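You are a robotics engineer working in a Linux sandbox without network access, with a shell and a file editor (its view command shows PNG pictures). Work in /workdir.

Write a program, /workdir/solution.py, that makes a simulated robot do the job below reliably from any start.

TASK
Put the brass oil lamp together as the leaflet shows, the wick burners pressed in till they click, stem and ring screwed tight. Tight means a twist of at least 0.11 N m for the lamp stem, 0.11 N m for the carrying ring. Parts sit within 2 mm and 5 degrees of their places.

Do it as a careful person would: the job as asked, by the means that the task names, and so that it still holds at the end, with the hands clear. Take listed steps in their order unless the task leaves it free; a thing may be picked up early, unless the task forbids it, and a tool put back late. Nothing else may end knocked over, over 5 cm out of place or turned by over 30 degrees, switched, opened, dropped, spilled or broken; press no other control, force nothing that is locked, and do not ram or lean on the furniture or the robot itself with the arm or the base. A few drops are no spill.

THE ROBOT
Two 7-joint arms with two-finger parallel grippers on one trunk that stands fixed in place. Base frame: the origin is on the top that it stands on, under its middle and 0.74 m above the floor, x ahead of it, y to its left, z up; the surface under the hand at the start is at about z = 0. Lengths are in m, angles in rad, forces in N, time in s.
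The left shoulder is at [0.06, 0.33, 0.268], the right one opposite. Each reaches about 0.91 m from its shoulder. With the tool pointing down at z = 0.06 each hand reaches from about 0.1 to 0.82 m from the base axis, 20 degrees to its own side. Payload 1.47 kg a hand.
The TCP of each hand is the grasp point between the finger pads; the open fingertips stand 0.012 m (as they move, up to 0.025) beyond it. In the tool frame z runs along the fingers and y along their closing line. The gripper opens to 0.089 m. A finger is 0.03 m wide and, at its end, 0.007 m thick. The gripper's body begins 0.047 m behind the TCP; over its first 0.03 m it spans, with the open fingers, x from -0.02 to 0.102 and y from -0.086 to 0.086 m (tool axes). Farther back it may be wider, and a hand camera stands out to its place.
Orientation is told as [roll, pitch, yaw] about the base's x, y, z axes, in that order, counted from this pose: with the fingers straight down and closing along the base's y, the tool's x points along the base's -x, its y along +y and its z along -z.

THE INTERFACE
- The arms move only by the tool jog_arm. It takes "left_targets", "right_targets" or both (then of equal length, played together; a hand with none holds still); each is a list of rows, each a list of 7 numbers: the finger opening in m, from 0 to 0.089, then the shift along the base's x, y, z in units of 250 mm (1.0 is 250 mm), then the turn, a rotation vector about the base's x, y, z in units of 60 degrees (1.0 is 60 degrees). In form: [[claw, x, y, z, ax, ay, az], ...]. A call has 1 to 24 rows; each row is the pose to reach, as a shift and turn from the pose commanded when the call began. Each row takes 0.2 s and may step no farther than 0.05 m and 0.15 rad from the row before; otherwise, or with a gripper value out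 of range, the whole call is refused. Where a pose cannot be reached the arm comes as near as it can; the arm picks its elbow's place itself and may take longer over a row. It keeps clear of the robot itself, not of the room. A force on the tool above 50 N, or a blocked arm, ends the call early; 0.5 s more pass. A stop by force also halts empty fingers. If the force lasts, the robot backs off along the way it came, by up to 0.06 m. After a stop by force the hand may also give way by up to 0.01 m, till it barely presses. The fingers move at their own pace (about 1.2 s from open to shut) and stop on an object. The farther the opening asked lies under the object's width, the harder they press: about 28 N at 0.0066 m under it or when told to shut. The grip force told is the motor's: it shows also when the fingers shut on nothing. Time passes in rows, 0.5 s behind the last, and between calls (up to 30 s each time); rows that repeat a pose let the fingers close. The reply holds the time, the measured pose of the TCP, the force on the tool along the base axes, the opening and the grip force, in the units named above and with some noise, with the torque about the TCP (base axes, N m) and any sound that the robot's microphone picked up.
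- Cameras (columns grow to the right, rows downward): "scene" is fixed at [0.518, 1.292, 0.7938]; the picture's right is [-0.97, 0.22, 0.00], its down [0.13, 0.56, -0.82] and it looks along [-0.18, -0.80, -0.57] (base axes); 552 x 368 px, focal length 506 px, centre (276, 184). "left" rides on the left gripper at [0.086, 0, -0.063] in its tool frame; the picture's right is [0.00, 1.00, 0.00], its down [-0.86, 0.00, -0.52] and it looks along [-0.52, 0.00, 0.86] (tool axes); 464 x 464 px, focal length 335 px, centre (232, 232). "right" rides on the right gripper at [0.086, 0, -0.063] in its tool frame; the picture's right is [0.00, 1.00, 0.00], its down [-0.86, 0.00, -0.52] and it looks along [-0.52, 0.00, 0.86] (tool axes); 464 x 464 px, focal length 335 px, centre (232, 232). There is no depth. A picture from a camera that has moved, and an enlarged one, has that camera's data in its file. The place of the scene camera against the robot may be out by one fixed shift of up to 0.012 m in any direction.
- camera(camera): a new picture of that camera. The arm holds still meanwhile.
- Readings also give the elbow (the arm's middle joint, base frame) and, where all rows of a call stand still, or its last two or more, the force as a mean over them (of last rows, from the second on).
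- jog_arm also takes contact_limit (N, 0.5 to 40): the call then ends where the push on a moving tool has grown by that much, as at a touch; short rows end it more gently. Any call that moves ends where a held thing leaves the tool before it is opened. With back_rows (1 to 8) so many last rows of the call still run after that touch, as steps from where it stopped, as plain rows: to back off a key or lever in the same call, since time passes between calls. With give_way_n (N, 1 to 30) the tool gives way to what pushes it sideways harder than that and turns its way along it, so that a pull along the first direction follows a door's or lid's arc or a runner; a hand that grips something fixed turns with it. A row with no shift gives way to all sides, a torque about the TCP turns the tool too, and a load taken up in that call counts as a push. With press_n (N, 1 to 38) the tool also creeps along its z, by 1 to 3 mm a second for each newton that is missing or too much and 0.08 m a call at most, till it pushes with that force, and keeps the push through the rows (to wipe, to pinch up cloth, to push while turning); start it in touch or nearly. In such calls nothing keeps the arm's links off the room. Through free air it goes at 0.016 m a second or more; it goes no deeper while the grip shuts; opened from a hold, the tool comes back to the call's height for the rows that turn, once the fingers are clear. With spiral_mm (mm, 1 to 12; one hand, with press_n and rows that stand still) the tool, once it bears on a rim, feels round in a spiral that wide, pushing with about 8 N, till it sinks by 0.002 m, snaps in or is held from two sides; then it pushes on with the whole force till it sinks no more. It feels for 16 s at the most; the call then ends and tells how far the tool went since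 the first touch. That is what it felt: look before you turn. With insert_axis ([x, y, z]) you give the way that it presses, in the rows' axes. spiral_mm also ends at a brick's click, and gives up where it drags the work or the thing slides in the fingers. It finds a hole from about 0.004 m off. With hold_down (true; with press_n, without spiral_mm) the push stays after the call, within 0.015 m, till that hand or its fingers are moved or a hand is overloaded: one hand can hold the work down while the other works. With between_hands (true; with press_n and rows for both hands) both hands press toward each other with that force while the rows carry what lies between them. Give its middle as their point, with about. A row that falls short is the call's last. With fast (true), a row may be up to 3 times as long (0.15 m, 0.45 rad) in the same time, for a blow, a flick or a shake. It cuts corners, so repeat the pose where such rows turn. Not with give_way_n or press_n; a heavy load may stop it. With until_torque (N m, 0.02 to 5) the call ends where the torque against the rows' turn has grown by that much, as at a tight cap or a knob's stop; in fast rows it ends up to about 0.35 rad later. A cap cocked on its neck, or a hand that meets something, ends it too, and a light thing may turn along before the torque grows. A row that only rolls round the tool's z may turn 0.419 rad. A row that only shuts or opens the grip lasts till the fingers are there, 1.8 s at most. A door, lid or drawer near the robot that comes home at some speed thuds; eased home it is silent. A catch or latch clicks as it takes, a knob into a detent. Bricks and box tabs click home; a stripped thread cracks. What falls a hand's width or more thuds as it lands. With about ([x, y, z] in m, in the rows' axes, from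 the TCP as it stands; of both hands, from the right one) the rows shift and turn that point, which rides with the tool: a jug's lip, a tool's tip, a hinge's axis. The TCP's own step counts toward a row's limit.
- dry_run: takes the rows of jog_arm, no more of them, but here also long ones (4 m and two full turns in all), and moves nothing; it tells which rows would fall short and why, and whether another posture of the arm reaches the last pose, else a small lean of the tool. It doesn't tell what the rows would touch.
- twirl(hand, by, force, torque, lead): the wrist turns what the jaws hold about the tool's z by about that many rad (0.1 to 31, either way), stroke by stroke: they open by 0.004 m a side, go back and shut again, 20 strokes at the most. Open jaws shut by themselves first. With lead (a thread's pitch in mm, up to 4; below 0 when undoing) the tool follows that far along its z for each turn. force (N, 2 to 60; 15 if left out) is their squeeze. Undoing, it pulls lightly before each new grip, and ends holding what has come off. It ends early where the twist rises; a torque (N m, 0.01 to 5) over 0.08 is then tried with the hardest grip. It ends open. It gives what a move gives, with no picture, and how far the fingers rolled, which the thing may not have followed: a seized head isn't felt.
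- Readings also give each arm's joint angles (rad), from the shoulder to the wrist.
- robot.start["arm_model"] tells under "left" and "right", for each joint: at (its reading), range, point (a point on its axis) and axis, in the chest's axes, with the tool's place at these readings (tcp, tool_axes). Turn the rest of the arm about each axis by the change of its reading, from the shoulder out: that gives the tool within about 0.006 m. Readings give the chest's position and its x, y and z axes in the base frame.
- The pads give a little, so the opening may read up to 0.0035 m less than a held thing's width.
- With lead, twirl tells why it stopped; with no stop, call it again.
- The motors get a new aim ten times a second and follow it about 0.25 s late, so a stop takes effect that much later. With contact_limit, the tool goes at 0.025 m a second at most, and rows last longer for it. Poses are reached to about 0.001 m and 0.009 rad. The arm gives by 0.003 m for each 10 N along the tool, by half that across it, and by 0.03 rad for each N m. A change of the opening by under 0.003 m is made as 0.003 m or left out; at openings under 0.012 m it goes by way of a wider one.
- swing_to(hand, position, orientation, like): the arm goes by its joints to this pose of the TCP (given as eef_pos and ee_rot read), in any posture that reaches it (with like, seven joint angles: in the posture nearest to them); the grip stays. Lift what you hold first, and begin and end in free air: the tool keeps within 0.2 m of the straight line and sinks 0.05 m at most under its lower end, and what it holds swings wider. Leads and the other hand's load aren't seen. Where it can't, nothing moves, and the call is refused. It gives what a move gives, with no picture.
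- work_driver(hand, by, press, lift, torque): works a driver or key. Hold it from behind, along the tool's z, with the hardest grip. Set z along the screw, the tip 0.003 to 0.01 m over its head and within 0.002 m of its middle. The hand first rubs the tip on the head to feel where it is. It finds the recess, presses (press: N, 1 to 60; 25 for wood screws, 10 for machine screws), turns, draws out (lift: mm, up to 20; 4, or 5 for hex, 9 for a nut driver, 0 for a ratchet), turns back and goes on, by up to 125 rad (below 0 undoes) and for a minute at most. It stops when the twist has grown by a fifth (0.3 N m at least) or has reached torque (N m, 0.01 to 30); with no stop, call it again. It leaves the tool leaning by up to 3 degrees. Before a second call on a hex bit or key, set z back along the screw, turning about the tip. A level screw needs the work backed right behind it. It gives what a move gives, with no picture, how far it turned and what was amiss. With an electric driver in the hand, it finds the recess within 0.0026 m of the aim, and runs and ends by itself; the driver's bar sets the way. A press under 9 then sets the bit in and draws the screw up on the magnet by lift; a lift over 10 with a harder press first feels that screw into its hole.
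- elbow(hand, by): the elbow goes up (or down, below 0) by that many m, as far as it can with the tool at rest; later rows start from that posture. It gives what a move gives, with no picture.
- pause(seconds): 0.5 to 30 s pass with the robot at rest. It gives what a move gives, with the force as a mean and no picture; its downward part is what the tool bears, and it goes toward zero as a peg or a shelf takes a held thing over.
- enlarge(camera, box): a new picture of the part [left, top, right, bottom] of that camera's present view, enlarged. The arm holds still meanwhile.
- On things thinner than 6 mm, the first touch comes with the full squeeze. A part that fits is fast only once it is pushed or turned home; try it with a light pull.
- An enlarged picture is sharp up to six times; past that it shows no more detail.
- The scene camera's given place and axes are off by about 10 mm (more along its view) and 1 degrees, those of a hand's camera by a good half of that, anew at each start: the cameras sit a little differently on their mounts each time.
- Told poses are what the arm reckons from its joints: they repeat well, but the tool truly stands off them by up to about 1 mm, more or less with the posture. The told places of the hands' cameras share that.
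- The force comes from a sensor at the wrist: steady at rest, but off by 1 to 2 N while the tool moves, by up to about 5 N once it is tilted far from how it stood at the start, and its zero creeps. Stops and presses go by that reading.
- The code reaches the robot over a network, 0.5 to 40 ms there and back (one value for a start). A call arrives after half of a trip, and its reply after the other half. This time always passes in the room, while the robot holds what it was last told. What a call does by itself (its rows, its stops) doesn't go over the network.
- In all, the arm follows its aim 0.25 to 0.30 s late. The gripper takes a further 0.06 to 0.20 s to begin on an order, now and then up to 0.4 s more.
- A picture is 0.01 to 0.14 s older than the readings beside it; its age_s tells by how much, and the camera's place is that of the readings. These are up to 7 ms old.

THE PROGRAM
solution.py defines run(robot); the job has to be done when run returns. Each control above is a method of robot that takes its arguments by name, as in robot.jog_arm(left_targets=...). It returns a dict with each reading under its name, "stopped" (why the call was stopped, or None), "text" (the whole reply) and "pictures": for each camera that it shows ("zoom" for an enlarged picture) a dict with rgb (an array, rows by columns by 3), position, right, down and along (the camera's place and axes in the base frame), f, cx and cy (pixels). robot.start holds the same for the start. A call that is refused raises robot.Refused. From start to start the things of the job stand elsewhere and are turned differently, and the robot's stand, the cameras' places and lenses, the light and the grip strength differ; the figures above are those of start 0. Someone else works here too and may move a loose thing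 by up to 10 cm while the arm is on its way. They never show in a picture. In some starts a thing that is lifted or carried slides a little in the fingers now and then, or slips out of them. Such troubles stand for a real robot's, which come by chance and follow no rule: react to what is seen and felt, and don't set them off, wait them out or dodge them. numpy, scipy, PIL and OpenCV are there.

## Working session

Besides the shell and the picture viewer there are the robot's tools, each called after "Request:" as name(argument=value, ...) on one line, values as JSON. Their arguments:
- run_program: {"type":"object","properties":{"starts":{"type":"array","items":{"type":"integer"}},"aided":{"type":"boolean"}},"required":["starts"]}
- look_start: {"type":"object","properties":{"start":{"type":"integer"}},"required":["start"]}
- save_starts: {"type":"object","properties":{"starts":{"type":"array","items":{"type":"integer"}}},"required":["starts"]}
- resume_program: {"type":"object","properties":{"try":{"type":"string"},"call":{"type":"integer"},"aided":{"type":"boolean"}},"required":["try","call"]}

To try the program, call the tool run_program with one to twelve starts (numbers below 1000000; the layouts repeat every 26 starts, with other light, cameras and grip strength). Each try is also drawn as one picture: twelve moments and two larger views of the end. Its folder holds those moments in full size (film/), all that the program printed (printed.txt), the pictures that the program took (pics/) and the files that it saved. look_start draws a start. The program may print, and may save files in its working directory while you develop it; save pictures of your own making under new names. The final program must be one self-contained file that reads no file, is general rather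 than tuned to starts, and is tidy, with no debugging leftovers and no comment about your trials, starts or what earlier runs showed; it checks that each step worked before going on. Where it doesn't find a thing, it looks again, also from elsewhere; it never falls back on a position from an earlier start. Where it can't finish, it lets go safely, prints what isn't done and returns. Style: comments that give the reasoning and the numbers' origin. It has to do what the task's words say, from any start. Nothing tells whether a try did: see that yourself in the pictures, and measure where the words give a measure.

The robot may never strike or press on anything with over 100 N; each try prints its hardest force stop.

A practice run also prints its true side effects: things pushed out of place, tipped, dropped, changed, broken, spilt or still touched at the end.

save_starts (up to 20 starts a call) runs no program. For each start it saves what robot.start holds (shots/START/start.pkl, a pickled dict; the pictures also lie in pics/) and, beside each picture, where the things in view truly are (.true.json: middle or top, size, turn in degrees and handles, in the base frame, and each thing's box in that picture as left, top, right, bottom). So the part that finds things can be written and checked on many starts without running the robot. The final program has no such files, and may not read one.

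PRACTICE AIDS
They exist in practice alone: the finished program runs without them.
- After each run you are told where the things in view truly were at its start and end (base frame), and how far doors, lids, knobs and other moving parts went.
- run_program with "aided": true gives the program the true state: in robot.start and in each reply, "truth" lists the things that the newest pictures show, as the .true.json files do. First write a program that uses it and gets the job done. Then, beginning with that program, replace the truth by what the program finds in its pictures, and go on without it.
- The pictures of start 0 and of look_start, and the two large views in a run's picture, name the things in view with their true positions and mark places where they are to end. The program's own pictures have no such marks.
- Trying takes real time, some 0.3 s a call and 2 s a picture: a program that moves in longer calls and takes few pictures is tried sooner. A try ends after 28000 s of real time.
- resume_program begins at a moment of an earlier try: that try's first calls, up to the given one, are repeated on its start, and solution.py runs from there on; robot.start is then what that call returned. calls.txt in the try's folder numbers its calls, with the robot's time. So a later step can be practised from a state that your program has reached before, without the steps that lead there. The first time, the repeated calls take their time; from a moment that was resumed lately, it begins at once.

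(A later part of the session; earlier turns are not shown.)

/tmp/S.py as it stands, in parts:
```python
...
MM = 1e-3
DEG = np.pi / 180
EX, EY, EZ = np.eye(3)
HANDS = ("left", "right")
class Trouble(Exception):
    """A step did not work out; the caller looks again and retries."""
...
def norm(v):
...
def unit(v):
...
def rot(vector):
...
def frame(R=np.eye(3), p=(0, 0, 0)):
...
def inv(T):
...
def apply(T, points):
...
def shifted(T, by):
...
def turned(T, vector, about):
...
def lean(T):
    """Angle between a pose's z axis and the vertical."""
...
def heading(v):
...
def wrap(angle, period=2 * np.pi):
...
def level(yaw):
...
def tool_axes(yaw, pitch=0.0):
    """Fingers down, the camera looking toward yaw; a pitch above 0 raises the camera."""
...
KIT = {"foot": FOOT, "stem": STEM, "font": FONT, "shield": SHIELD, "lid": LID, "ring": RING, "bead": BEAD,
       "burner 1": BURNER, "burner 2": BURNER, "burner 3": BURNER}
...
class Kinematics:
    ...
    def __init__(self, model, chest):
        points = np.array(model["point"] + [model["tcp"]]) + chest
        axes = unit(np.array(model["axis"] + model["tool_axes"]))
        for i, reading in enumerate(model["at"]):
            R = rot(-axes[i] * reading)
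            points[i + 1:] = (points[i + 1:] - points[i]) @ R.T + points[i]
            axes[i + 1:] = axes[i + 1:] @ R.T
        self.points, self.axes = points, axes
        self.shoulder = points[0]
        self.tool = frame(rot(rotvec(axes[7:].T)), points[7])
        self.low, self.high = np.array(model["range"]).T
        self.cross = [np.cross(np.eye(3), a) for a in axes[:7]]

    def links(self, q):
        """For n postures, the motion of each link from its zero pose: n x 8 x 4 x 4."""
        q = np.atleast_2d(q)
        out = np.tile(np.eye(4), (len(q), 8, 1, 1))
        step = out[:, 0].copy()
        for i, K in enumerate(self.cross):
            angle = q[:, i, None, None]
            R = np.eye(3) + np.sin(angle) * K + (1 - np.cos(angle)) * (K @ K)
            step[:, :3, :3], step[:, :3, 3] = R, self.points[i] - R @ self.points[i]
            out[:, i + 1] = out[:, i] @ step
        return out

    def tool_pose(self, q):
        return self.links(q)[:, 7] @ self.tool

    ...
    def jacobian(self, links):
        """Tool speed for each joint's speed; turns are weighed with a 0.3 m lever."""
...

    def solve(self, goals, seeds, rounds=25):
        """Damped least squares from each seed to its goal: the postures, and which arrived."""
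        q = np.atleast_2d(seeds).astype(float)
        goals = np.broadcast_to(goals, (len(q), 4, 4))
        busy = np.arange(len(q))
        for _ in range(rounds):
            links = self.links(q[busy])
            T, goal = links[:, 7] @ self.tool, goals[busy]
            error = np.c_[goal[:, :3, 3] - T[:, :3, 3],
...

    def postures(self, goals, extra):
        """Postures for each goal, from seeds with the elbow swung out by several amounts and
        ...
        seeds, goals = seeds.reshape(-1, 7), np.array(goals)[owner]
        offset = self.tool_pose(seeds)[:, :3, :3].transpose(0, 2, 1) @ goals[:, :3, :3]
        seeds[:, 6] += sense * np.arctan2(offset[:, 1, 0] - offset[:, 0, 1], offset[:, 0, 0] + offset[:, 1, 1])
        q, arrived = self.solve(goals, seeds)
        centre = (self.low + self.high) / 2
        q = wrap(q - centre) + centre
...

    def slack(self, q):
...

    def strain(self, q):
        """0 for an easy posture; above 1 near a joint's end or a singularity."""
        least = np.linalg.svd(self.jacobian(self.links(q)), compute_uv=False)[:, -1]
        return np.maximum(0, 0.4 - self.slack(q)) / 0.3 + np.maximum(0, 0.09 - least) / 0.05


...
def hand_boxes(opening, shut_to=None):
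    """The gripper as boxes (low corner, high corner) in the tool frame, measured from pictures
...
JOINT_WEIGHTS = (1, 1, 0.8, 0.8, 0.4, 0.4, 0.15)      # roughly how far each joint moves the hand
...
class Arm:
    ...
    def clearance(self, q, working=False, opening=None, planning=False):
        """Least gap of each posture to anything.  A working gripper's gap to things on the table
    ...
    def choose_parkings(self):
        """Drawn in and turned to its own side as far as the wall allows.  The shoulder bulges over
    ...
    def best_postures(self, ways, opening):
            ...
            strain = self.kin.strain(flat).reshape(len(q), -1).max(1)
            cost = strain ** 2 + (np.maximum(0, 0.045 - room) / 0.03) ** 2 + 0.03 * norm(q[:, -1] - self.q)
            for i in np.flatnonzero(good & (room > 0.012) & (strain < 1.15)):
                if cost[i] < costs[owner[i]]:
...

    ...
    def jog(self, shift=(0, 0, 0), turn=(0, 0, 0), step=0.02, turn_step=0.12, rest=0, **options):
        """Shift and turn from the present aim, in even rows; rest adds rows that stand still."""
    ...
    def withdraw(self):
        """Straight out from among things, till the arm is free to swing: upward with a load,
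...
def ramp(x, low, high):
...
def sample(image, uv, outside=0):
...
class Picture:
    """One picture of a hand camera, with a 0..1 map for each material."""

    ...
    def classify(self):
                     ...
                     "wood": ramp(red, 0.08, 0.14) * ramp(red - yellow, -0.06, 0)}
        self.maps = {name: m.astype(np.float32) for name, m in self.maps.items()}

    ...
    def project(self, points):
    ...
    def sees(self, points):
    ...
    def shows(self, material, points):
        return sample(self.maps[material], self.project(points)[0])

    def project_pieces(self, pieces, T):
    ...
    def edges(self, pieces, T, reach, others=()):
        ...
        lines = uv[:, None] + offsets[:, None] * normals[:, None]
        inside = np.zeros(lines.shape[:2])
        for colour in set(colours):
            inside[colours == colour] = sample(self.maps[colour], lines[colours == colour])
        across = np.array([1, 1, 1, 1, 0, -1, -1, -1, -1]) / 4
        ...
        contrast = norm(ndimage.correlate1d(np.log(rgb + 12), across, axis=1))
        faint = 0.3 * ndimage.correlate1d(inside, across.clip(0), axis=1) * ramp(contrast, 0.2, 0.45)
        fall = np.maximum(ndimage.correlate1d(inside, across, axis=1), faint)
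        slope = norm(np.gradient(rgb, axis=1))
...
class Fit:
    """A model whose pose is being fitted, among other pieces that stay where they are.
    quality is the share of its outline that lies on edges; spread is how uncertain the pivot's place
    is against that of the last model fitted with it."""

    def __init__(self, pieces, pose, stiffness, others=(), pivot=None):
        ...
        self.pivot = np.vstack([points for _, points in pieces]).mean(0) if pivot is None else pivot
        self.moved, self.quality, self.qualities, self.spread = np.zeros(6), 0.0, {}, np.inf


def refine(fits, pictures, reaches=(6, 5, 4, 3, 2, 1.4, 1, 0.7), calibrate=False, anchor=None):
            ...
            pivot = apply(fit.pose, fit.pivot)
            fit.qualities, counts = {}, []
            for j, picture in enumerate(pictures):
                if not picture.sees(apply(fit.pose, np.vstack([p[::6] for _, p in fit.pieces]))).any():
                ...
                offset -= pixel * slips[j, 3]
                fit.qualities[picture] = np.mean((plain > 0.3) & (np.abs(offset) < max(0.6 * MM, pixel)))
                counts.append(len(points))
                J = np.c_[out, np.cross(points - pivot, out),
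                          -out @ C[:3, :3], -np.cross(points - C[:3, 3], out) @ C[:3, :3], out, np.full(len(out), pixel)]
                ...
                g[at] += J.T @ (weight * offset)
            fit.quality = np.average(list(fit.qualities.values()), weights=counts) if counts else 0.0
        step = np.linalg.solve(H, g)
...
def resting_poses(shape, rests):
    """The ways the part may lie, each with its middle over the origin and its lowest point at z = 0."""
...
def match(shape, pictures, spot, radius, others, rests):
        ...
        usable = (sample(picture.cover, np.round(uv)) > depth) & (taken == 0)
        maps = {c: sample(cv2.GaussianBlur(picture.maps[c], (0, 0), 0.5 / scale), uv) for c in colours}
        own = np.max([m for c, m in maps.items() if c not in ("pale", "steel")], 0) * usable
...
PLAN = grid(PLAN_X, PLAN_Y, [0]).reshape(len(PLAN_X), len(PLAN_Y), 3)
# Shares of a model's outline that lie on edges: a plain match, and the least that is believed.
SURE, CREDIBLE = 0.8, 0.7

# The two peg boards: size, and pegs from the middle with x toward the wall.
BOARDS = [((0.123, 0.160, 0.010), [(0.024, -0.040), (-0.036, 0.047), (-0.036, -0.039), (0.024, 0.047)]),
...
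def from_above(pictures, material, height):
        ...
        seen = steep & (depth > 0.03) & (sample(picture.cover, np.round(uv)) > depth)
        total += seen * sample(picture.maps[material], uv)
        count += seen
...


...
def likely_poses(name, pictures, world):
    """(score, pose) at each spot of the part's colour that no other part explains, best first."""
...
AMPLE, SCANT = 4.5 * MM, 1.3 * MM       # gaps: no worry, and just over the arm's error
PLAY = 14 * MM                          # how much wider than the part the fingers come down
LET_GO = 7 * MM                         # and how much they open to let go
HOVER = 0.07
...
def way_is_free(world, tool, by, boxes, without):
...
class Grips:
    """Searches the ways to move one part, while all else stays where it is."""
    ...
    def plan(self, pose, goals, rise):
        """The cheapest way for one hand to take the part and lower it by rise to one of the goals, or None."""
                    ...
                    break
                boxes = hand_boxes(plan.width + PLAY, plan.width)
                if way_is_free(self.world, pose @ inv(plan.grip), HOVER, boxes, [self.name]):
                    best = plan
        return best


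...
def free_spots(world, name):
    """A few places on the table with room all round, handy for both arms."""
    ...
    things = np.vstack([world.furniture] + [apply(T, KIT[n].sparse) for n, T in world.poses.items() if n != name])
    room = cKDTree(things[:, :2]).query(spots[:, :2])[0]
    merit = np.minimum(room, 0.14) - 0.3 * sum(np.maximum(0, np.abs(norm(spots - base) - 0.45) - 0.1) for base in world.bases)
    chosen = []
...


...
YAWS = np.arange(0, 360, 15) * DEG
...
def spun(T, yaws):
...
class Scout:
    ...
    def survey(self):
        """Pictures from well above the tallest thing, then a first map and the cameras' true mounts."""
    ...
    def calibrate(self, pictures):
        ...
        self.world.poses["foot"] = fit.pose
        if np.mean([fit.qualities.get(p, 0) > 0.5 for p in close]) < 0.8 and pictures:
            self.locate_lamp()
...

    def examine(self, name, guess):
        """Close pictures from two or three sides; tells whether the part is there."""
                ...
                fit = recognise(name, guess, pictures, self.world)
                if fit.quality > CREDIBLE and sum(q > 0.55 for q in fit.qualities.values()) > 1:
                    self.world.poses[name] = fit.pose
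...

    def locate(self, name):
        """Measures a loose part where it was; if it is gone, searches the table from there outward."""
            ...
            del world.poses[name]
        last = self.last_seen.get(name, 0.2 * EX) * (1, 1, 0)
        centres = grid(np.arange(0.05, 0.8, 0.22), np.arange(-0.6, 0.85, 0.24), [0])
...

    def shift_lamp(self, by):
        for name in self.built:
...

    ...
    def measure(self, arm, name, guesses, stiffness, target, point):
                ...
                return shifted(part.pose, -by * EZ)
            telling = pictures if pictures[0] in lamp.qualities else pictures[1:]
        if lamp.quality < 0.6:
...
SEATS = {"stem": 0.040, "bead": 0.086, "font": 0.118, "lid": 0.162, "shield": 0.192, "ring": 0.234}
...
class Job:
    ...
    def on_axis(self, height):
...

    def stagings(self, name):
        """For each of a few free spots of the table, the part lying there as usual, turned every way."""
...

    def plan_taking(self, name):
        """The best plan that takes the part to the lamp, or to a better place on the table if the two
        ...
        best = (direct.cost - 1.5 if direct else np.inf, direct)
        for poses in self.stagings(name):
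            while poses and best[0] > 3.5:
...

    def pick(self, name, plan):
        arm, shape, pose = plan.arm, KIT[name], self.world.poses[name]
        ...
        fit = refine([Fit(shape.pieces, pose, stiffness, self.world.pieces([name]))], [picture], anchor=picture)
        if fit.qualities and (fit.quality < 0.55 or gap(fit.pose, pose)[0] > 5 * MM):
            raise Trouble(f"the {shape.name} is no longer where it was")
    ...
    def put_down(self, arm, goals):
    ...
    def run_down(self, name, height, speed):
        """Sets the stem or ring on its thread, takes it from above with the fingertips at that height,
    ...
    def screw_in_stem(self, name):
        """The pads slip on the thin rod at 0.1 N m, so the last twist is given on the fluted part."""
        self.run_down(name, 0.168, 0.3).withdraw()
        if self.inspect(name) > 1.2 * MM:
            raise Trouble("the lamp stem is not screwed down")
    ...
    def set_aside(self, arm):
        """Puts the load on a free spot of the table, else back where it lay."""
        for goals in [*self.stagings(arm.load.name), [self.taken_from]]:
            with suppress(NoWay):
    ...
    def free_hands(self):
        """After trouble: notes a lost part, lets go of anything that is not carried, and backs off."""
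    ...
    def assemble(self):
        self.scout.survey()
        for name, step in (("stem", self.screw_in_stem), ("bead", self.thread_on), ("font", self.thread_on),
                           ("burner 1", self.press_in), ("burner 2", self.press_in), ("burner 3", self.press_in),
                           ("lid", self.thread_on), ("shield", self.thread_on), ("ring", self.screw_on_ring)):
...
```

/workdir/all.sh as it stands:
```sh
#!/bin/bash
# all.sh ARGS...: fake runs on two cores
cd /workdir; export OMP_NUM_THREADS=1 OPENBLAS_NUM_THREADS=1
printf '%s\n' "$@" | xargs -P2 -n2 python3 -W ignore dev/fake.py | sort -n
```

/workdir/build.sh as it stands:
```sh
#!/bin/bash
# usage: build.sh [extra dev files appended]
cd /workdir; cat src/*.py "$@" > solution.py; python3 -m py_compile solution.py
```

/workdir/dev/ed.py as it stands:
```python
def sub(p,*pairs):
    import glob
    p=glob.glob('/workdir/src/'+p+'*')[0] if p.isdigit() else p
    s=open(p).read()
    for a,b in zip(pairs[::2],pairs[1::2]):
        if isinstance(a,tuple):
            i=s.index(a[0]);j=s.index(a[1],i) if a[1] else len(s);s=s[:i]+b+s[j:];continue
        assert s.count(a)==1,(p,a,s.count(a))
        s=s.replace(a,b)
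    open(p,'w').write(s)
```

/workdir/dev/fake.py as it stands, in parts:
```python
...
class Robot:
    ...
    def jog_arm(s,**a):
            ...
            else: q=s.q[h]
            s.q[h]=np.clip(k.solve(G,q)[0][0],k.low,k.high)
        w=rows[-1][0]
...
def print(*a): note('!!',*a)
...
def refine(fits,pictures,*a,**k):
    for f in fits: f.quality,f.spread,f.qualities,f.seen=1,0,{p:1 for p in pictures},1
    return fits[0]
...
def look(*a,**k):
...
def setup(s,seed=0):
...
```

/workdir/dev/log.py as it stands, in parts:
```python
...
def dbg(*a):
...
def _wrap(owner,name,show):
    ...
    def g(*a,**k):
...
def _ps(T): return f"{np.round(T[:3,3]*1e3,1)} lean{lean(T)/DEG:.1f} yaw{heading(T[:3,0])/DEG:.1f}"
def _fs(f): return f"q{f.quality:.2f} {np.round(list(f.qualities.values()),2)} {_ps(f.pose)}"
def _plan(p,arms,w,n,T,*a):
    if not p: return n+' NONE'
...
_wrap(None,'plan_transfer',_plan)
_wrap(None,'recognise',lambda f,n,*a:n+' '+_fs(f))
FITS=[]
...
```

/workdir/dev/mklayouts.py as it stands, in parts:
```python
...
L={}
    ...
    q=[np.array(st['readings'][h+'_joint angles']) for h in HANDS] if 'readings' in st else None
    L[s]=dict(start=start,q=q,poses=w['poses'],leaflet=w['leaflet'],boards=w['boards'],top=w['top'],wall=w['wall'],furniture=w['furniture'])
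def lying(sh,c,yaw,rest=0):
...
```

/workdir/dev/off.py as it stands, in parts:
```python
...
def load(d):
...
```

View /tmp/m.png

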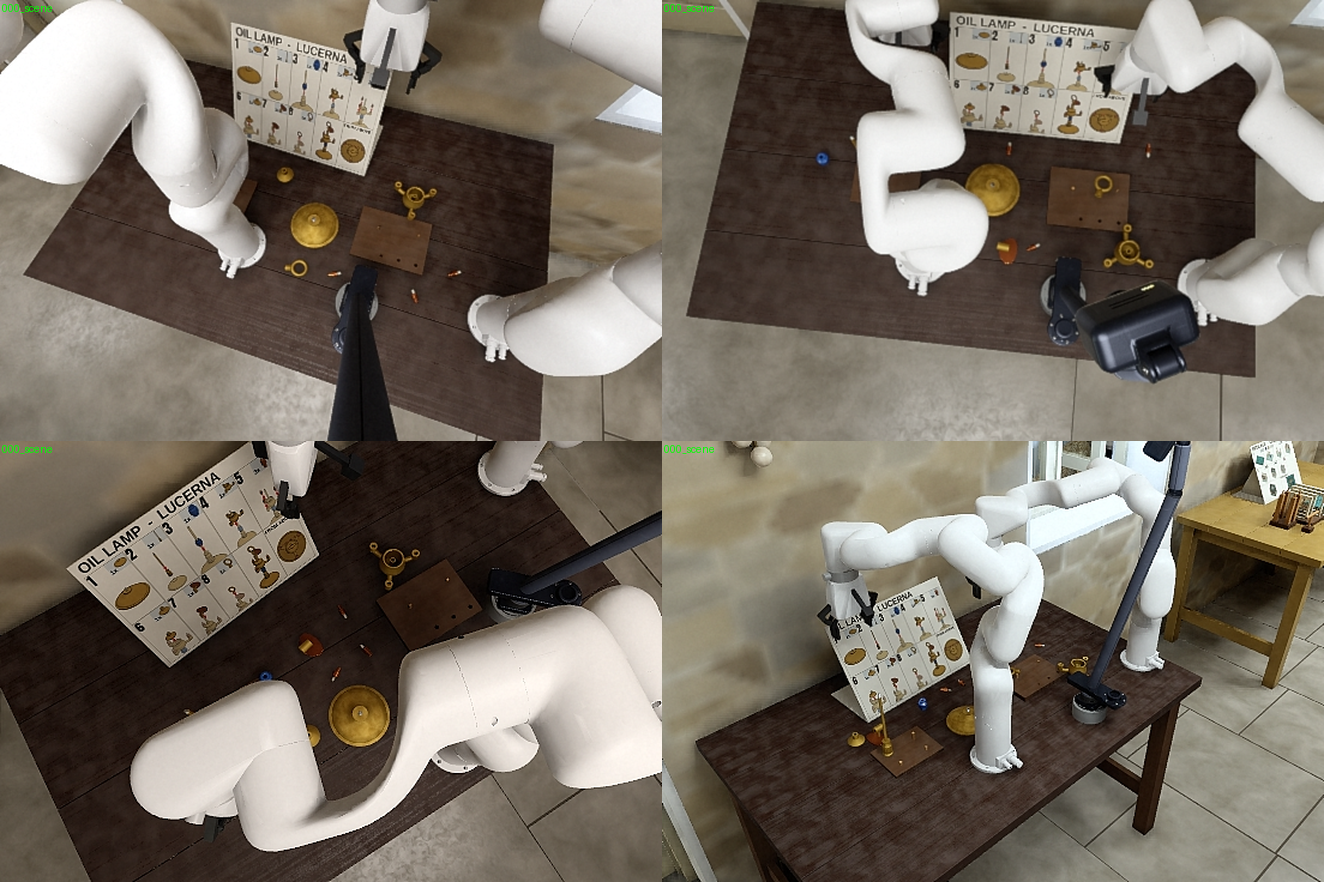

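```bash
cd /workdir && export OMP_NUM_THREADS=1 OPENBLAS_NUM_THREADS=1; cat > /tmp/t.py <<'E'
exec(open('/workdir/dev/fake.py').read().split("if __name__")[0])
job=setup(16);a=job.arms[1];rng=np.random.default_rng(0)
print([ (b[0],b[1][:3,3]) for b in job.world.boards])
for r in (0.10,0.12,0.14,0.16,0.18,0.2,0.22):
  for tilt in (0,15,30):
    out=level(-0.4);G=[turned(frame(tool_axes(y),a.kin.shoulder*(1,1,0)+r*out+0.025*EZ),np.cross(EZ,out)*tilt*DEG,a.kin.shoulder*(1,1,0)+r*out) for y in YAWS[::3]]
    def rate(q):
        if not len(q): return '-'
        room=a.clearance(q,True,.03,True);st=a.kin.strain(q);i=np.argmax(np.minimum(room,.03)-.02*np.maximum(0,st-1));return f'{room[i]*1e3:.0f} s{st[i]:.1f} {q[i,:6].round(1)}'
    q,o=a.kin.postures(G,a.q)
    s=rng.uniform(a.kin.low,a.kin.high,(1600,7));p,ok=a.kin.solve(np.array(G*200),s,40);c=(a.kin.low+a.kin.high)/2;p=wrap(p-c)+c;p=p[ok&(a.kin.slack(p)>.05)]
    print(r,tilt,'seeds',rate(q),'| random',rate(p))
E
python3 -W ignore /tmp/t.py
```

```text
(no output)
```

```bash
cd /workdir && export OMP_NUM_THREADS=1 OPENBLAS_NUM_THREADS=1; sed -i '1a print=_print' /tmp/t.py; python3 -W ignore /tmp/t.py
```

```text
[((0.142, 0.19, 0.016), array([ 0.29, -0.44, -0.  ])), ((0.123, 0.16, 0.01), array([ 0.28,  0.04, -0.  ]))]
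0.1 0 seeds - | random -3 s1.6 [ 0.1 -0.3 -0.3  3.   2.9 -0.4]
0.1 15 seeds - | random 33 s0.8 [ 0.9  0.8 -1.6  2.9 -2.2 -0.9]
0.1 30 seeds 61 s0.9 [-0.3 -0.3 -0.1  3.  -0.   0.9] | random 60 s0.9 [-0.2 -0.3 -0.2  3.  -0.1  0.9]
0.12 0 seeds - | random 16 s1.6 [ 1.3  0.5 -2.2  3.1 -2.3 -0.5]
0.12 15 seeds - | random 53 s0.5 [ 0.9  1.2 -1.6  2.9 -2.  -1.2]
0.12 30 seeds 40 s0.8 [-0.9 -0.2  0.6  3.   0.2  0.9] | random 68 s0.5 [ 1.5  0.9 -1.6  2.9  0.9  1.3]
0.14 0 seeds - | random 35 s1.4 [ 1.2  0.6 -2.   3.  -2.1 -0.6]
0.14 15 seeds 63 s1.1 [ 0.6 -1.2 -1.4  3.  -1.2  1.4] | random 50 s0.5 [-1.5  0.5  1.3  2.7  2.5 -0.7]
0.14 30 seeds 59 s0.6 [-1.  -0.2  0.6  2.9  0.1  0.9] | random 81 s0.2 [ 1.4  1.  -1.6  2.8  1.   1.4]
0.16 0 seeds - | random 53 s1.1 [ 0.9  1.5 -1.6  3.  -1.6 -1.5]
0.16 15 seeds 48 s0.8 [ 0.7 -1.1 -1.4  3.  -1.2  1.3] | random 92 s0.4 [ 0.5  0.4 -1.1  2.6 -2.6 -0.7]
0.16 30 seeds 38 s0.5 [-1.8 -0.6  1.6  2.8  0.7  1.1] | random 78 s0.3 [ 0.2  0.6 -0.7  2.4 -2.8 -0.9]
0.18 0 seeds - | random 59 s0.9 [ 1.3 -0.7 -1.4  2.9  2.  -0.7]
0.18 15 seeds 48 s0.8 [-0.8 -0.3  0.5  3.   0.3  0.7] | random 112 s0.4 [ 0.8 -1.6 -1.5  2.9 -1.3  1.8]
0.18 30 seeds 51 s0.5 [-1.9 -0.5  1.6  2.7  0.6  1.1] | random 90 s0.0 [-2.1  1.7  1.5  2.6 -1.2  1.9]
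0.2 0 seeds 54 s1.3 [ 0.5 -1.3 -1.5  3.1 -1.5  1.3] | random 35 s0.5 [-2.2 -1.4  1.5  2.9 -1.6 -1.4]
0.2 15 seeds 58 s0.6 [-0.9 -0.2  0.5  2.9  0.2  0.7] | random 85 s0.3 [-1.   0.4  0.8  2.5  2.7 -0.7]
0.2 30 seeds 63 s0.6 [-2.  -0.5  1.7  2.7  0.5  1. ] | random 111 s0.0 [-0.8  0.   0.4  2.7 -0.   0.9]
0.22 0 seeds 76 s0.8 [ 0.6 -1.3 -1.5  3.  -1.4  1.3] | random 112 s0.8 [ 0.8  0.4 -1.4  2.7 -2.4 -0.5]
0.22 15 seeds 45 s1.0 [-1.4 -0.3  1.   2.9  0.4  0.7] | random 123 s0.1 [ 0.9 -0.8 -1.5  2.8 -1.   1.1]
0.22 30 seeds 77 s0.6 [-2.2 -0.4  1.9  2.6  0.4  1. ] | random 125 s0.0 [ 0.3  0.1 -0.7  2.6  0.1  0.9]
```

```bash
cd /workdir && export OMP_NUM_THREADS=1 OPENBLAS_NUM_THREADS=1; python3 - <<'E'
exec(open('dev/ed.py').read())
sub('30',("    def postures(self, goals, extra):","        offset = self.tool_pose(seeds)"),'''    def bearing(self, tools):
        """Splits tool poses into the wrist's heading from the shoulder, and what neither the first
        nor the last joint changes."""
        wrist = tools[:, :3, 3] - 0.25 * tools[:, :3, 2] - self.shoulder
        out, z = unit(wrist * (1, 1, 0)), 0.25 * tools[:, :3, 2]
        return heading(wrist.T), np.c_[norm(wrist[:, :2]), wrist[:, 2], (z * out).sum(1), np.cross(out, z)[:, 2], z[:, 2]]

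    def postures(self, goals, present, count=16):
        """Postures for each goal, solved from the present one and from the nearest ones in stock.
        Gives the postures and the goal that each belongs to."""
        goals = np.array(goals)
        headings, rest = self.bearing(goals)
        seeds = self.stock[self.stock_index.query(rest, count)[1]]
        seeds[..., 0] += self.sense * headings[:, None]
        seeds[:, -1] = present
        owner = np.repeat(np.arange(len(goals)), count)
        seeds, goals = seeds.reshape(-1, 7), goals[owner]
''',"seeds[:, 6] += sense *","seeds[:, 6] += self.sense *","q, arrived = self.solve(goals, seeds)\n","q, arrived = self.solve(goals, seeds, 12)\n",
"        self.cross = [np.cross(np.eye(3), a) for a in axes[:7]]\n",'''        self.cross = [np.cross(np.eye(3), a) for a in axes[:7]]
        self.sense = axes[0, 2]
        # A stock of easy postures with the hand low over the table, to start searches from.
        q = np.random.default_rng(0).uniform(self.low, self.high, (50000, 7)) * (0, 1, 1, 1, 1, 1, 0)
        q = np.vstack([q * (1, 1, share, 1, 1, 1, 1) for share in (1, 0.5, -0.4)])
        q = np.vstack([self.usable(batch) for batch in np.array_split(q, 30)])
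        headings, rest = self.bearing(self.tool_pose(q))
        q[:, 0] = -self.sense * headings
        self.stock, self.stock_index = q, cKDTree(rest)

    def usable(self, q):
        links = self.links(q)
        T, elbow = links[:, 7] @ self.tool, self.elbow(links)[:, 2]
        q = q[(T[:, 2, 2] < 0.3) & (T[:, 2, 3] > -0.06) & (T[:, 2, 3] < elbow + 0.03) & (elbow > 0.2)]
        return q[self.strain(q) < 1.3]
''',"    def solve(self, goals, seeds, rounds=25):","    def solve(self, goals, seeds, rounds):")
sub('dev/fake.py',"k.solve(G,q)","k.solve(G,q,25)")
E
sed -i 's/^print(\[ (b.*/print(len(a.kin.stock))/' /tmp/t.py; time python3 -W ignore /tmp/t.py | cut -c1-120
```

```text
33465
0.1 0 seeds -3 s1.7 [ 2.1  0.3 -2.7  3.  -2.8 -0.4] | random -3 s1.6 [ 0.1 -0.3 -0.3  3.   2.9 -0.4]
0.1 15 seeds 33 s0.8 [ 0.9  1.4 -1.6  3.  -1.9 -1.4] | random 33 s0.8 [ 0.9  0.8 -1.6  2.9 -2.2 -0.9]
0.1 30 seeds 42 s0.8 [-2.4  1.5  1.5  2.9 -1.2  1.8] | random 60 s0.9 [-0.2 -0.3 -0.2  3.  -0.1  0.9]
0.12 0 seeds 16 s1.6 [ 0.3 -0.2 -0.5  3.   2.9 -0.4] | random 16 s1.6 [ 1.3  0.5 -2.2  3.1 -2.3 -0.5]
0.12 15 seeds 53 s0.7 [ 0.8  0.5 -1.4  2.8 -2.4 -0.7] | random 53 s0.5 [ 0.9  1.2 -1.6  2.9 -2.  -1.2]
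0.12 30 seeds 40 s0.3 [-2.3  1.5  1.5  2.8 -1.2  1.8] | random 68 s0.5 [ 1.5  0.9 -1.6  2.9  0.9  1.3]
0.14 0 seeds 33 s1.7 [ 0.8 -0.3 -1.   2.9  2.6 -0.4] | random 35 s1.4 [ 1.2  0.6 -2.   3.  -2.1 -0.6]
0.14 15 seeds 30 s0.4 [ 0.9  1.4 -1.6  2.8 -1.9 -1.4] | random 50 s0.5 [-1.5  0.5  1.3  2.7  2.5 -0.7]
0.14 30 seeds 59 s0.5 [-0.8 -0.1  0.4  2.9  0.1  0.9] | random 81 s0.2 [ 1.4  1.  -1.6  2.8  1.   1.4]
0.16 0 seeds 53 s1.1 [ 0.9  1.5 -1.6  3.  -1.6 -1.5] | random 53 s1.1 [ 0.9  1.5 -1.6  3.  -1.6 -1.5]
0.16 15 seeds 48 s0.5 [ 0.8  1.4 -1.5  2.8 -1.9 -1.4] | random 92 s0.4 [ 0.5  0.4 -1.1  2.6 -2.6 -0.7]
0.16 30 seeds 78 s0.8 [ 0.3 -0.1 -0.8  2.8 -0.1  0.9] | random 78 s0.3 [ 0.2  0.6 -0.7  2.4 -2.8 -0.9]
0.18 0 seeds 46 s0.8 [ 0.9  1.5 -1.6  3.  -1.6 -1.5] | random 59 s0.9 [ 1.3 -0.7 -1.4  2.9  2.  -0.7]
0.18 15 seeds 66 s0.6 [ 0.8  1.4 -1.5  2.7 -1.9 -1.4] | random 112 s0.4 [ 0.8 -1.6 -1.5  2.9 -1.3  1.8]
0.18 30 seeds 97 s0.7 [ 2.5  0.  -2.9  2.8  0.   0.9] | random 90 s0.0 [-2.1  1.7  1.5  2.6 -1.2  1.9]
0.2 0 seeds 32 s0.8 [-1.7  0.5  1.6  2.8  2.2 -0.6] | random 35 s0.5 [-2.2 -1.4  1.5  2.9 -1.6 -1.4]
0.2 15 seeds 85 s1.0 [-0.7  0.3  0.4  2.4  3.  -0.7] | random 85 s0.3 [-1.   0.4  0.8  2.5  2.7 -0.7]
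0.2 30 seeds 69 s0.0 [-1.9 -1.3  1.6  2.6  1.1  1.7] | random 111 s0.0 [-0.8  0.   0.4  2.7 -0.   0.9]
0.22 0 seeds 30 s0.8 [ 1.7  1.5 -1.6  3.   1.5  1.5] | random 112 s0.8 [ 0.8  0.4 -1.4  2.7 -2.4 -0.5]
0.22 15 seeds 63 s0.6 [-1.  -0.2  0.7  2.9  0.2  0.7] | random 123 s0.1 [ 0.9 -0.8 -1.5  2.8 -1.   1.1]
0.22 30 seeds 109 s1.0 [-1.9  0.7  1.4  2.6 -0.7  1.2] | random 125 s0.0 [ 0.3  0.1 -0.7  2.6  0.1  0.9]
real	0m12.602s
user	0m12.001s
sys	0m0.519s
```

```bash
cd /workdir && export OMP_NUM_THREADS=1 OPENBLAS_NUM_THREADS=1; python3 - <<'E'
exec(open('dev/ed.py').read())
# --- memory, support
sub('60',"{name: m.astype(np.float32) for name, m in self.maps.items()}","{name: np.uint8(255 * m) for name, m in self.maps.items()}",
"with a 0..1 map for each material","with a map of how much each pixel looks like each material",
"        return sample(self.maps[material], self.project(points)[0])\n","        return sample(self.maps[material], self.project(points)[0]) / 255\n",
"        inside = np.zeros(lines.shape[:2])","        coloured = np.zeros(lines.shape[:2])",
"inside[colours == colour] = sample(self.maps[colour], lines[colours == colour])","coloured[colours == colour] = sample(self.maps[colour], lines[colours == colour]) / 255",
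"correlate1d(inside, across.clip(0)","correlate1d(coloured, across.clip(0)","correlate1d(inside, across, axis","correlate1d(coloured, across, axis",
"0.5 / scale), uv) for c in colours}","0.5 / scale), uv) / np.float32(255) for c in colours}",
'''    quality is the share of its outline that lies on edges; spread is how uncertain the pivot's place
    is against that of the last model fitted with it."""''','''    quality is the share of its outline that lies on edges, support the number of such points in each
    picture; spread is how uncertain the pivot's place is against that of the last model fitted with it."""''',
"self.moved, self.quality, self.qualities, self.spread","self.moved, self.quality, self.support, self.spread",
"            fit.qualities, counts = {}, []\n","            fit.support, count = {}, 0\n",
'''                fit.qualities[picture] = np.mean((plain > 0.3) & (np.abs(offset) < max(0.6 * MM, pixel)))
                counts.append(len(points))
''','''                fit.support[picture] = np.sum((plain > 0.3) & (np.abs(offset) < max(0.6 * MM, pixel)))
                count += len(points)
''',"fit.quality = np.average(list(fit.qualities.values()), weights=counts) if counts else 0.0","fit.quality = sum(fit.support.values()) / max(count, 1)")
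sub('70',"total += seen * sample(picture.maps[material], uv)","total += seen * sample(picture.maps[material], uv) / 255")
sub('dev/log.py',"{np.round(list(f.qualities.values()),2)}","{np.array(list(f.support.values()))}",
("def _plan(","_wrap(None,'recognise'"),'''def _plan(p,g,T,*a):
    n=g.name
    if not p: return n+' NONE'
    A=T@inv(p.grip);G=p.goal@inv(p.grip);h=[x for x in KIT[n].holds if x.width==p.width][0]
    return f"{n} c{p.cost:.1f} {p.arm.hand[0]} w{p.width*1e3:.0f} pitch {np.arcsin(A[2,0])/DEG:.0f}>{np.arcsin(G[2,0].clip(-1,1))/DEG:.0f} roll {np.arcsin(A[2,1])/DEG:.0f} {np.round(apply(p.grip,h.centre)[::2]*1e3)}"
_wrap(Grips,'plan',_plan)
''')
sub('dev/fake.py',"f.quality,f.spread,f.qualities,f.seen=1,0,{p:1 for p in pictures},1","f.quality,f.spread,f.support=1,0,{p:100 for p in pictures}")
# --- limits
sub('30','''        """0 for an easy posture; above 1 near a joint's end or a singularity."""
        least = np.linalg.svd(self.jacobian(self.links(q)), compute_uv=False)[:, -1]
        return np.maximum(0, 0.4 - self.slack(q)) / 0.3 + np.maximum(0, 0.09 - least) / 0.05
''','''        """0 for an easy posture; 1 at 0.1 rad from a joint's end, or close to a singularity."""
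        least = np.linalg.svd(self.jacobian(self.links(q)), compute_uv=False)[:, -1]
        return np.hypot(np.maximum(0, 0.4 - self.slack(q)) / 0.3, np.maximum(0, 0.09 - least) / 0.05)
''',"self.strain(q) < 1.3]","self.strain(q) < 1.1]")
sub('50',"cost = strain ** 2 + (np.maximum(0, 0.045 - room) / 0.03) ** 2 + 0.03 * norm(q[:, -1] - self.q)",
"""cost = (strain ** 2 + strain ** 6 + (np.maximum(0, 0.045 - room) / 0.028) ** 3
                    + 0.08 * norm((q[:, -1] - self.q) * JOINT_WEIGHTS) + self.kin.oddness(q[:, 0]))""","(room > 0.012) & (strain < 1.15)","(room > 0.008) & (strain < 1.2)")
sub('30',"    def strain(self, q):",'''    def oddness(self, q):
        """A mild cost for leaving the usual way to stand, with the elbow up and the wrist bent down."""
        return 1.5 * np.maximum(0, 0.45 - self.elbow(self.links(q))[:, 2]) + 0.3 * ramp(np.abs(q[:, [2, 4]]), 1.4, 2.4).sum(1)

    def strain(self, q):''')
sub('80',"PLAY = 14 * MM  ","PLAY = 10 * MM  ",'''                boxes = hand_boxes(plan.width + PLAY, plan.width)
                if way_is_free(self.world, pose @ inv(plan.grip), HOVER, boxes, [self.name]):
''','''                if all(way_is_free(self.world, T @ inv(plan.grip), by, hand_boxes(plan.width + play, plan.width), [self.name])
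                       for T, by, play in ((pose, HOVER, PLAY), (plan.goal, rise, LET_GO))):
''')
sub('85',"[fit.qualities.get(p, 0) > 0.5 for p in close]","[fit.support.get(p, 0) > 2 * FEW for p in close]",
"sum(q > 0.55 for q in fit.qualities.values()) > 1","sum(n > FEW for n in fit.support.values()) > 1",
("        last = self.last_seen.get(name","    def shift_lamp"),'''        hints = [self.last_seen[name]] if name in self.last_seen else world.bases       # the arms hide most
        unseen = PLAN[::5, ::5][world.top[::5, ::5] > 0] + 0.015 * EZ
        unseen = unseen[np.argsort(np.min([norm(unseen - hint) for hint in hints], 0))]
        pictures, tried = [], []
        while len(unseen) and len(pictures) < 50:
            away = norm(unseen - unseen[0])
            patch, unseen = unseen[away < 0.17], unseen[away > 0.05]
            with suppress(NoWay):
                first = look(self.free_arms, [patch], (10, 25, 40), margin=0.04)
                pictures += [first, look(self.free_arms, [patch], (10, 25, 40), [first], margin=0.04)]
                unseen = unseen[sum(p.sees(unseen) for p in pictures) < 2]
                for score, T in likely_poses(name, pictures[-6:], world)[:9]:
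                    spot = apply(T, shape.middle)
                    if score > 0.03 and all(norm(spot - s) > 0.03 for s in tried):
                        tried.append(spot)
                        if self.examine(name, T):
                            return
        raise Trouble(f"the {shape.name} was not found")

''')
sub('70',"SURE, CREDIBLE = 0.8, 0.7\n","SURE, CREDIBLE = 0.8, 0.7\nFEW = 45        # outline points; a whole outline has some 200\n")
sub('90',"if fit.qualities and","if fit.support and",
("    def stagings(self, name):","    def plan_taking"),'''    def stagings(self, name, pose):
        """For each of a few free spots of the table, the part lying there turned every way: as it usually
        does, or much as it does at this pose."""
        shape = KIT[name]
        alike = np.abs(np.arccos(shape.rests[:, 2]) - lean(pose)).argmin()
        for spot in free_spots(self.world, name):
            for rest in sorted({0, alike}):
                poses = [shifted(T, spot) for T in resting_poses(shape, [shape.rests[rest]])]
                yaws = YAWS if lean(poses[0]) < DEG else YAWS[::24 // (shape.fold or 2)]
                yield [G for T in poses[::2 if len(poses) > 8 else 8] for G in spun(T, yaws)]

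''',"for poses in self.stagings(name):","for poses in self.stagings(name, pose):",
"[*self.stagings(arm.load.name), [self.taken_from]]","[*self.stagings(arm.load.name, self.taken_from), [self.taken_from]]",
"    def pick(self, name, plan):",'''    def plan_aside(self, name):
        grips, pose = Grips(self.arms, self.world, name), self.world.poses[name]
        return next(filter(None, (grips.plan(pose, poses, HOVER) for poses in self.stagings(name, pose))), None)

    def clear_round_lamp(self):
        """Moves away those parts that would be hard to get at once the font overhangs them."""
        world = self.world
        lamp = [apply(frame(rot(EZ * yaw), self.on_axis(SEATS[name] + lift)), KIT[name].sparse)
                for name, lift in (("stem", 0), ("font", 0), ("font", 0.022)) for yaw in YAWS[:8:2]]
        for name in [n for n in world.poses if n not in self.built + ["stem"]]:
            if norm((world.poses[name] - world.poses["foot"])[:2, 3]) < 0.19:
                furniture, world.furniture = world.furniture, np.vstack([world.furniture] + lamp)
                later = self.plan_aside(name)
                world.furniture = furniture
                if not later or later.cost > 3:
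                    self.scout.locate(name)
                    now = self.plan_aside(name)
                    if now and (not later or now.cost < later.cost - 0.7):
                        self.put_down(self.pick(name, now), [now.goal])

    def pick(self, name, plan):''',
"        self.run_down(name, 0.168, 0.3).withdraw()\n","        self.run_down(name, 0.168, 0.3).withdraw()\n",
"        self.scout.survey()\n","        self.scout.survey()\n        self.clear_round_lamp()\n")
sub('85',"pictures[0] in lamp.qualities","pictures[0] in lamp.support")
sub('80',"    room = cKDTree(things[:, :2]).query(spots[:, :2])[0]\n","    room = np.minimum(cKDTree(things[:, :2]).query(spots[:, :2])[0], norm(spots - world.poses[\"foot\"][:3, 3]) - 0.12)\n")
E
time ./all.sh 1 5 16 18 21 12 | cut -c1-300
```

```text
1 ok 137s sw186 bead c8.0 l w26 p14>-75 r0; burner 1 STAGE c2.9 r w14 p-23>-23 r0
5 ok 111s sw180 burner 2 STAGE c2.3 r w14 p-15>-15 r0; burner 2 STAGE c2.9 r w14 p-15>-15 r0; burner 3 STAGE c1.8 r w14 p-8>-8 r0
12 ok 97s sw150 look8@burner 1; burner 3 STAGE c6.6 r w33 p52>52 r0; !! burner 3: no clear way for the right arm; burner 3 STAGE c6.7 r w33 p52>52 r0
16 ok 112s sw151 ring STAGE c10.3 r w16 p2>2 r15
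18 ok 88s sw137 burner 2 STAGE c1.2 r w14 p0>0 r0
21 ok 94s sw122 
real	6m32.091s
user	10m8.080s
sys	0m23.767s
```

```bash
cd /workdir && export OMP_NUM_THREADS=1 OPENBLAS_NUM_THREADS=1; sed -i "s/L\[s\]=dict(start=start,/L[s]=dict(start=start,cams=[(a['mount'],a['white']) for a in st['arms']],/" dev/mklayouts.py && python3 dev/mklayouts.py >/dev/null; cat >> dev/log.py <<'E'
def surveyed(robot):
    """A job with the stored survey of this start (0..25)."""
    LAY=_pk.load(open('/workdir/dev/layouts.pkl','rb'))
    s=min(LAY,key=lambda s:sum(norm(np.subtract(LAY[s]['start'][h+'_joint angles'],robot.start[h+'_joint angles'])) for h in HANDS));L=LAY[s]
    job=Job(robot);w=job.world;w.poses,w.leaflet,w.boards,w.top,w.wall=L['poses'],L['leaflet'],L['boards'],L['top'],L['wall']
    f=L['furniture'];w.furniture=np.vstack([w.stand_points,f[cKDTree(w.stand_points).query(f)[0]>0.006]])
    for a,c in zip(job.arms,L['cams']): a.mount,a.white=c;a.jog((0.38-a.pose[2,3])*EZ,step=.03)
    for a in job.arms: a.choose_parkings()
    dbg('layout',s);return job,s
E
cat > dev/e8.py <<'E'
@guarded
def run(robot):
    job,s=surveyed(robot);w=job.world
    hard=[n for n,T in w.poses.items() if n!='foot' and min(norm(apply(T,KIT[n].middle)[:2]-b[:2])-r for b,r in zip(w.bases+[0.03*EX],(.19,.19,.13)))<0]
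    if s==7: del w.poses['lid']
    if s==12: del w.poses['burner 3']
    for n in hard:
        for k in range(2):
            try:
                job.scout.locate(n);p=job.plan_aside(n)
                if p: job.put_down(job.pick(n,p),[p.goal])
                print(n,'moved' if p else 'no plan');break
            except Trouble as e:
                print(n,e);job.free_hands()
E
./build.sh dev/log.py dev/e8.py; python3 dev/undef.py
```

```text
unused globals {'checkpoint', '_sys', 'restore', 'truth', 'CUP_RADIUS', 'CUP_TOP', 'run'}
unused methods []
unused attrs set()
```

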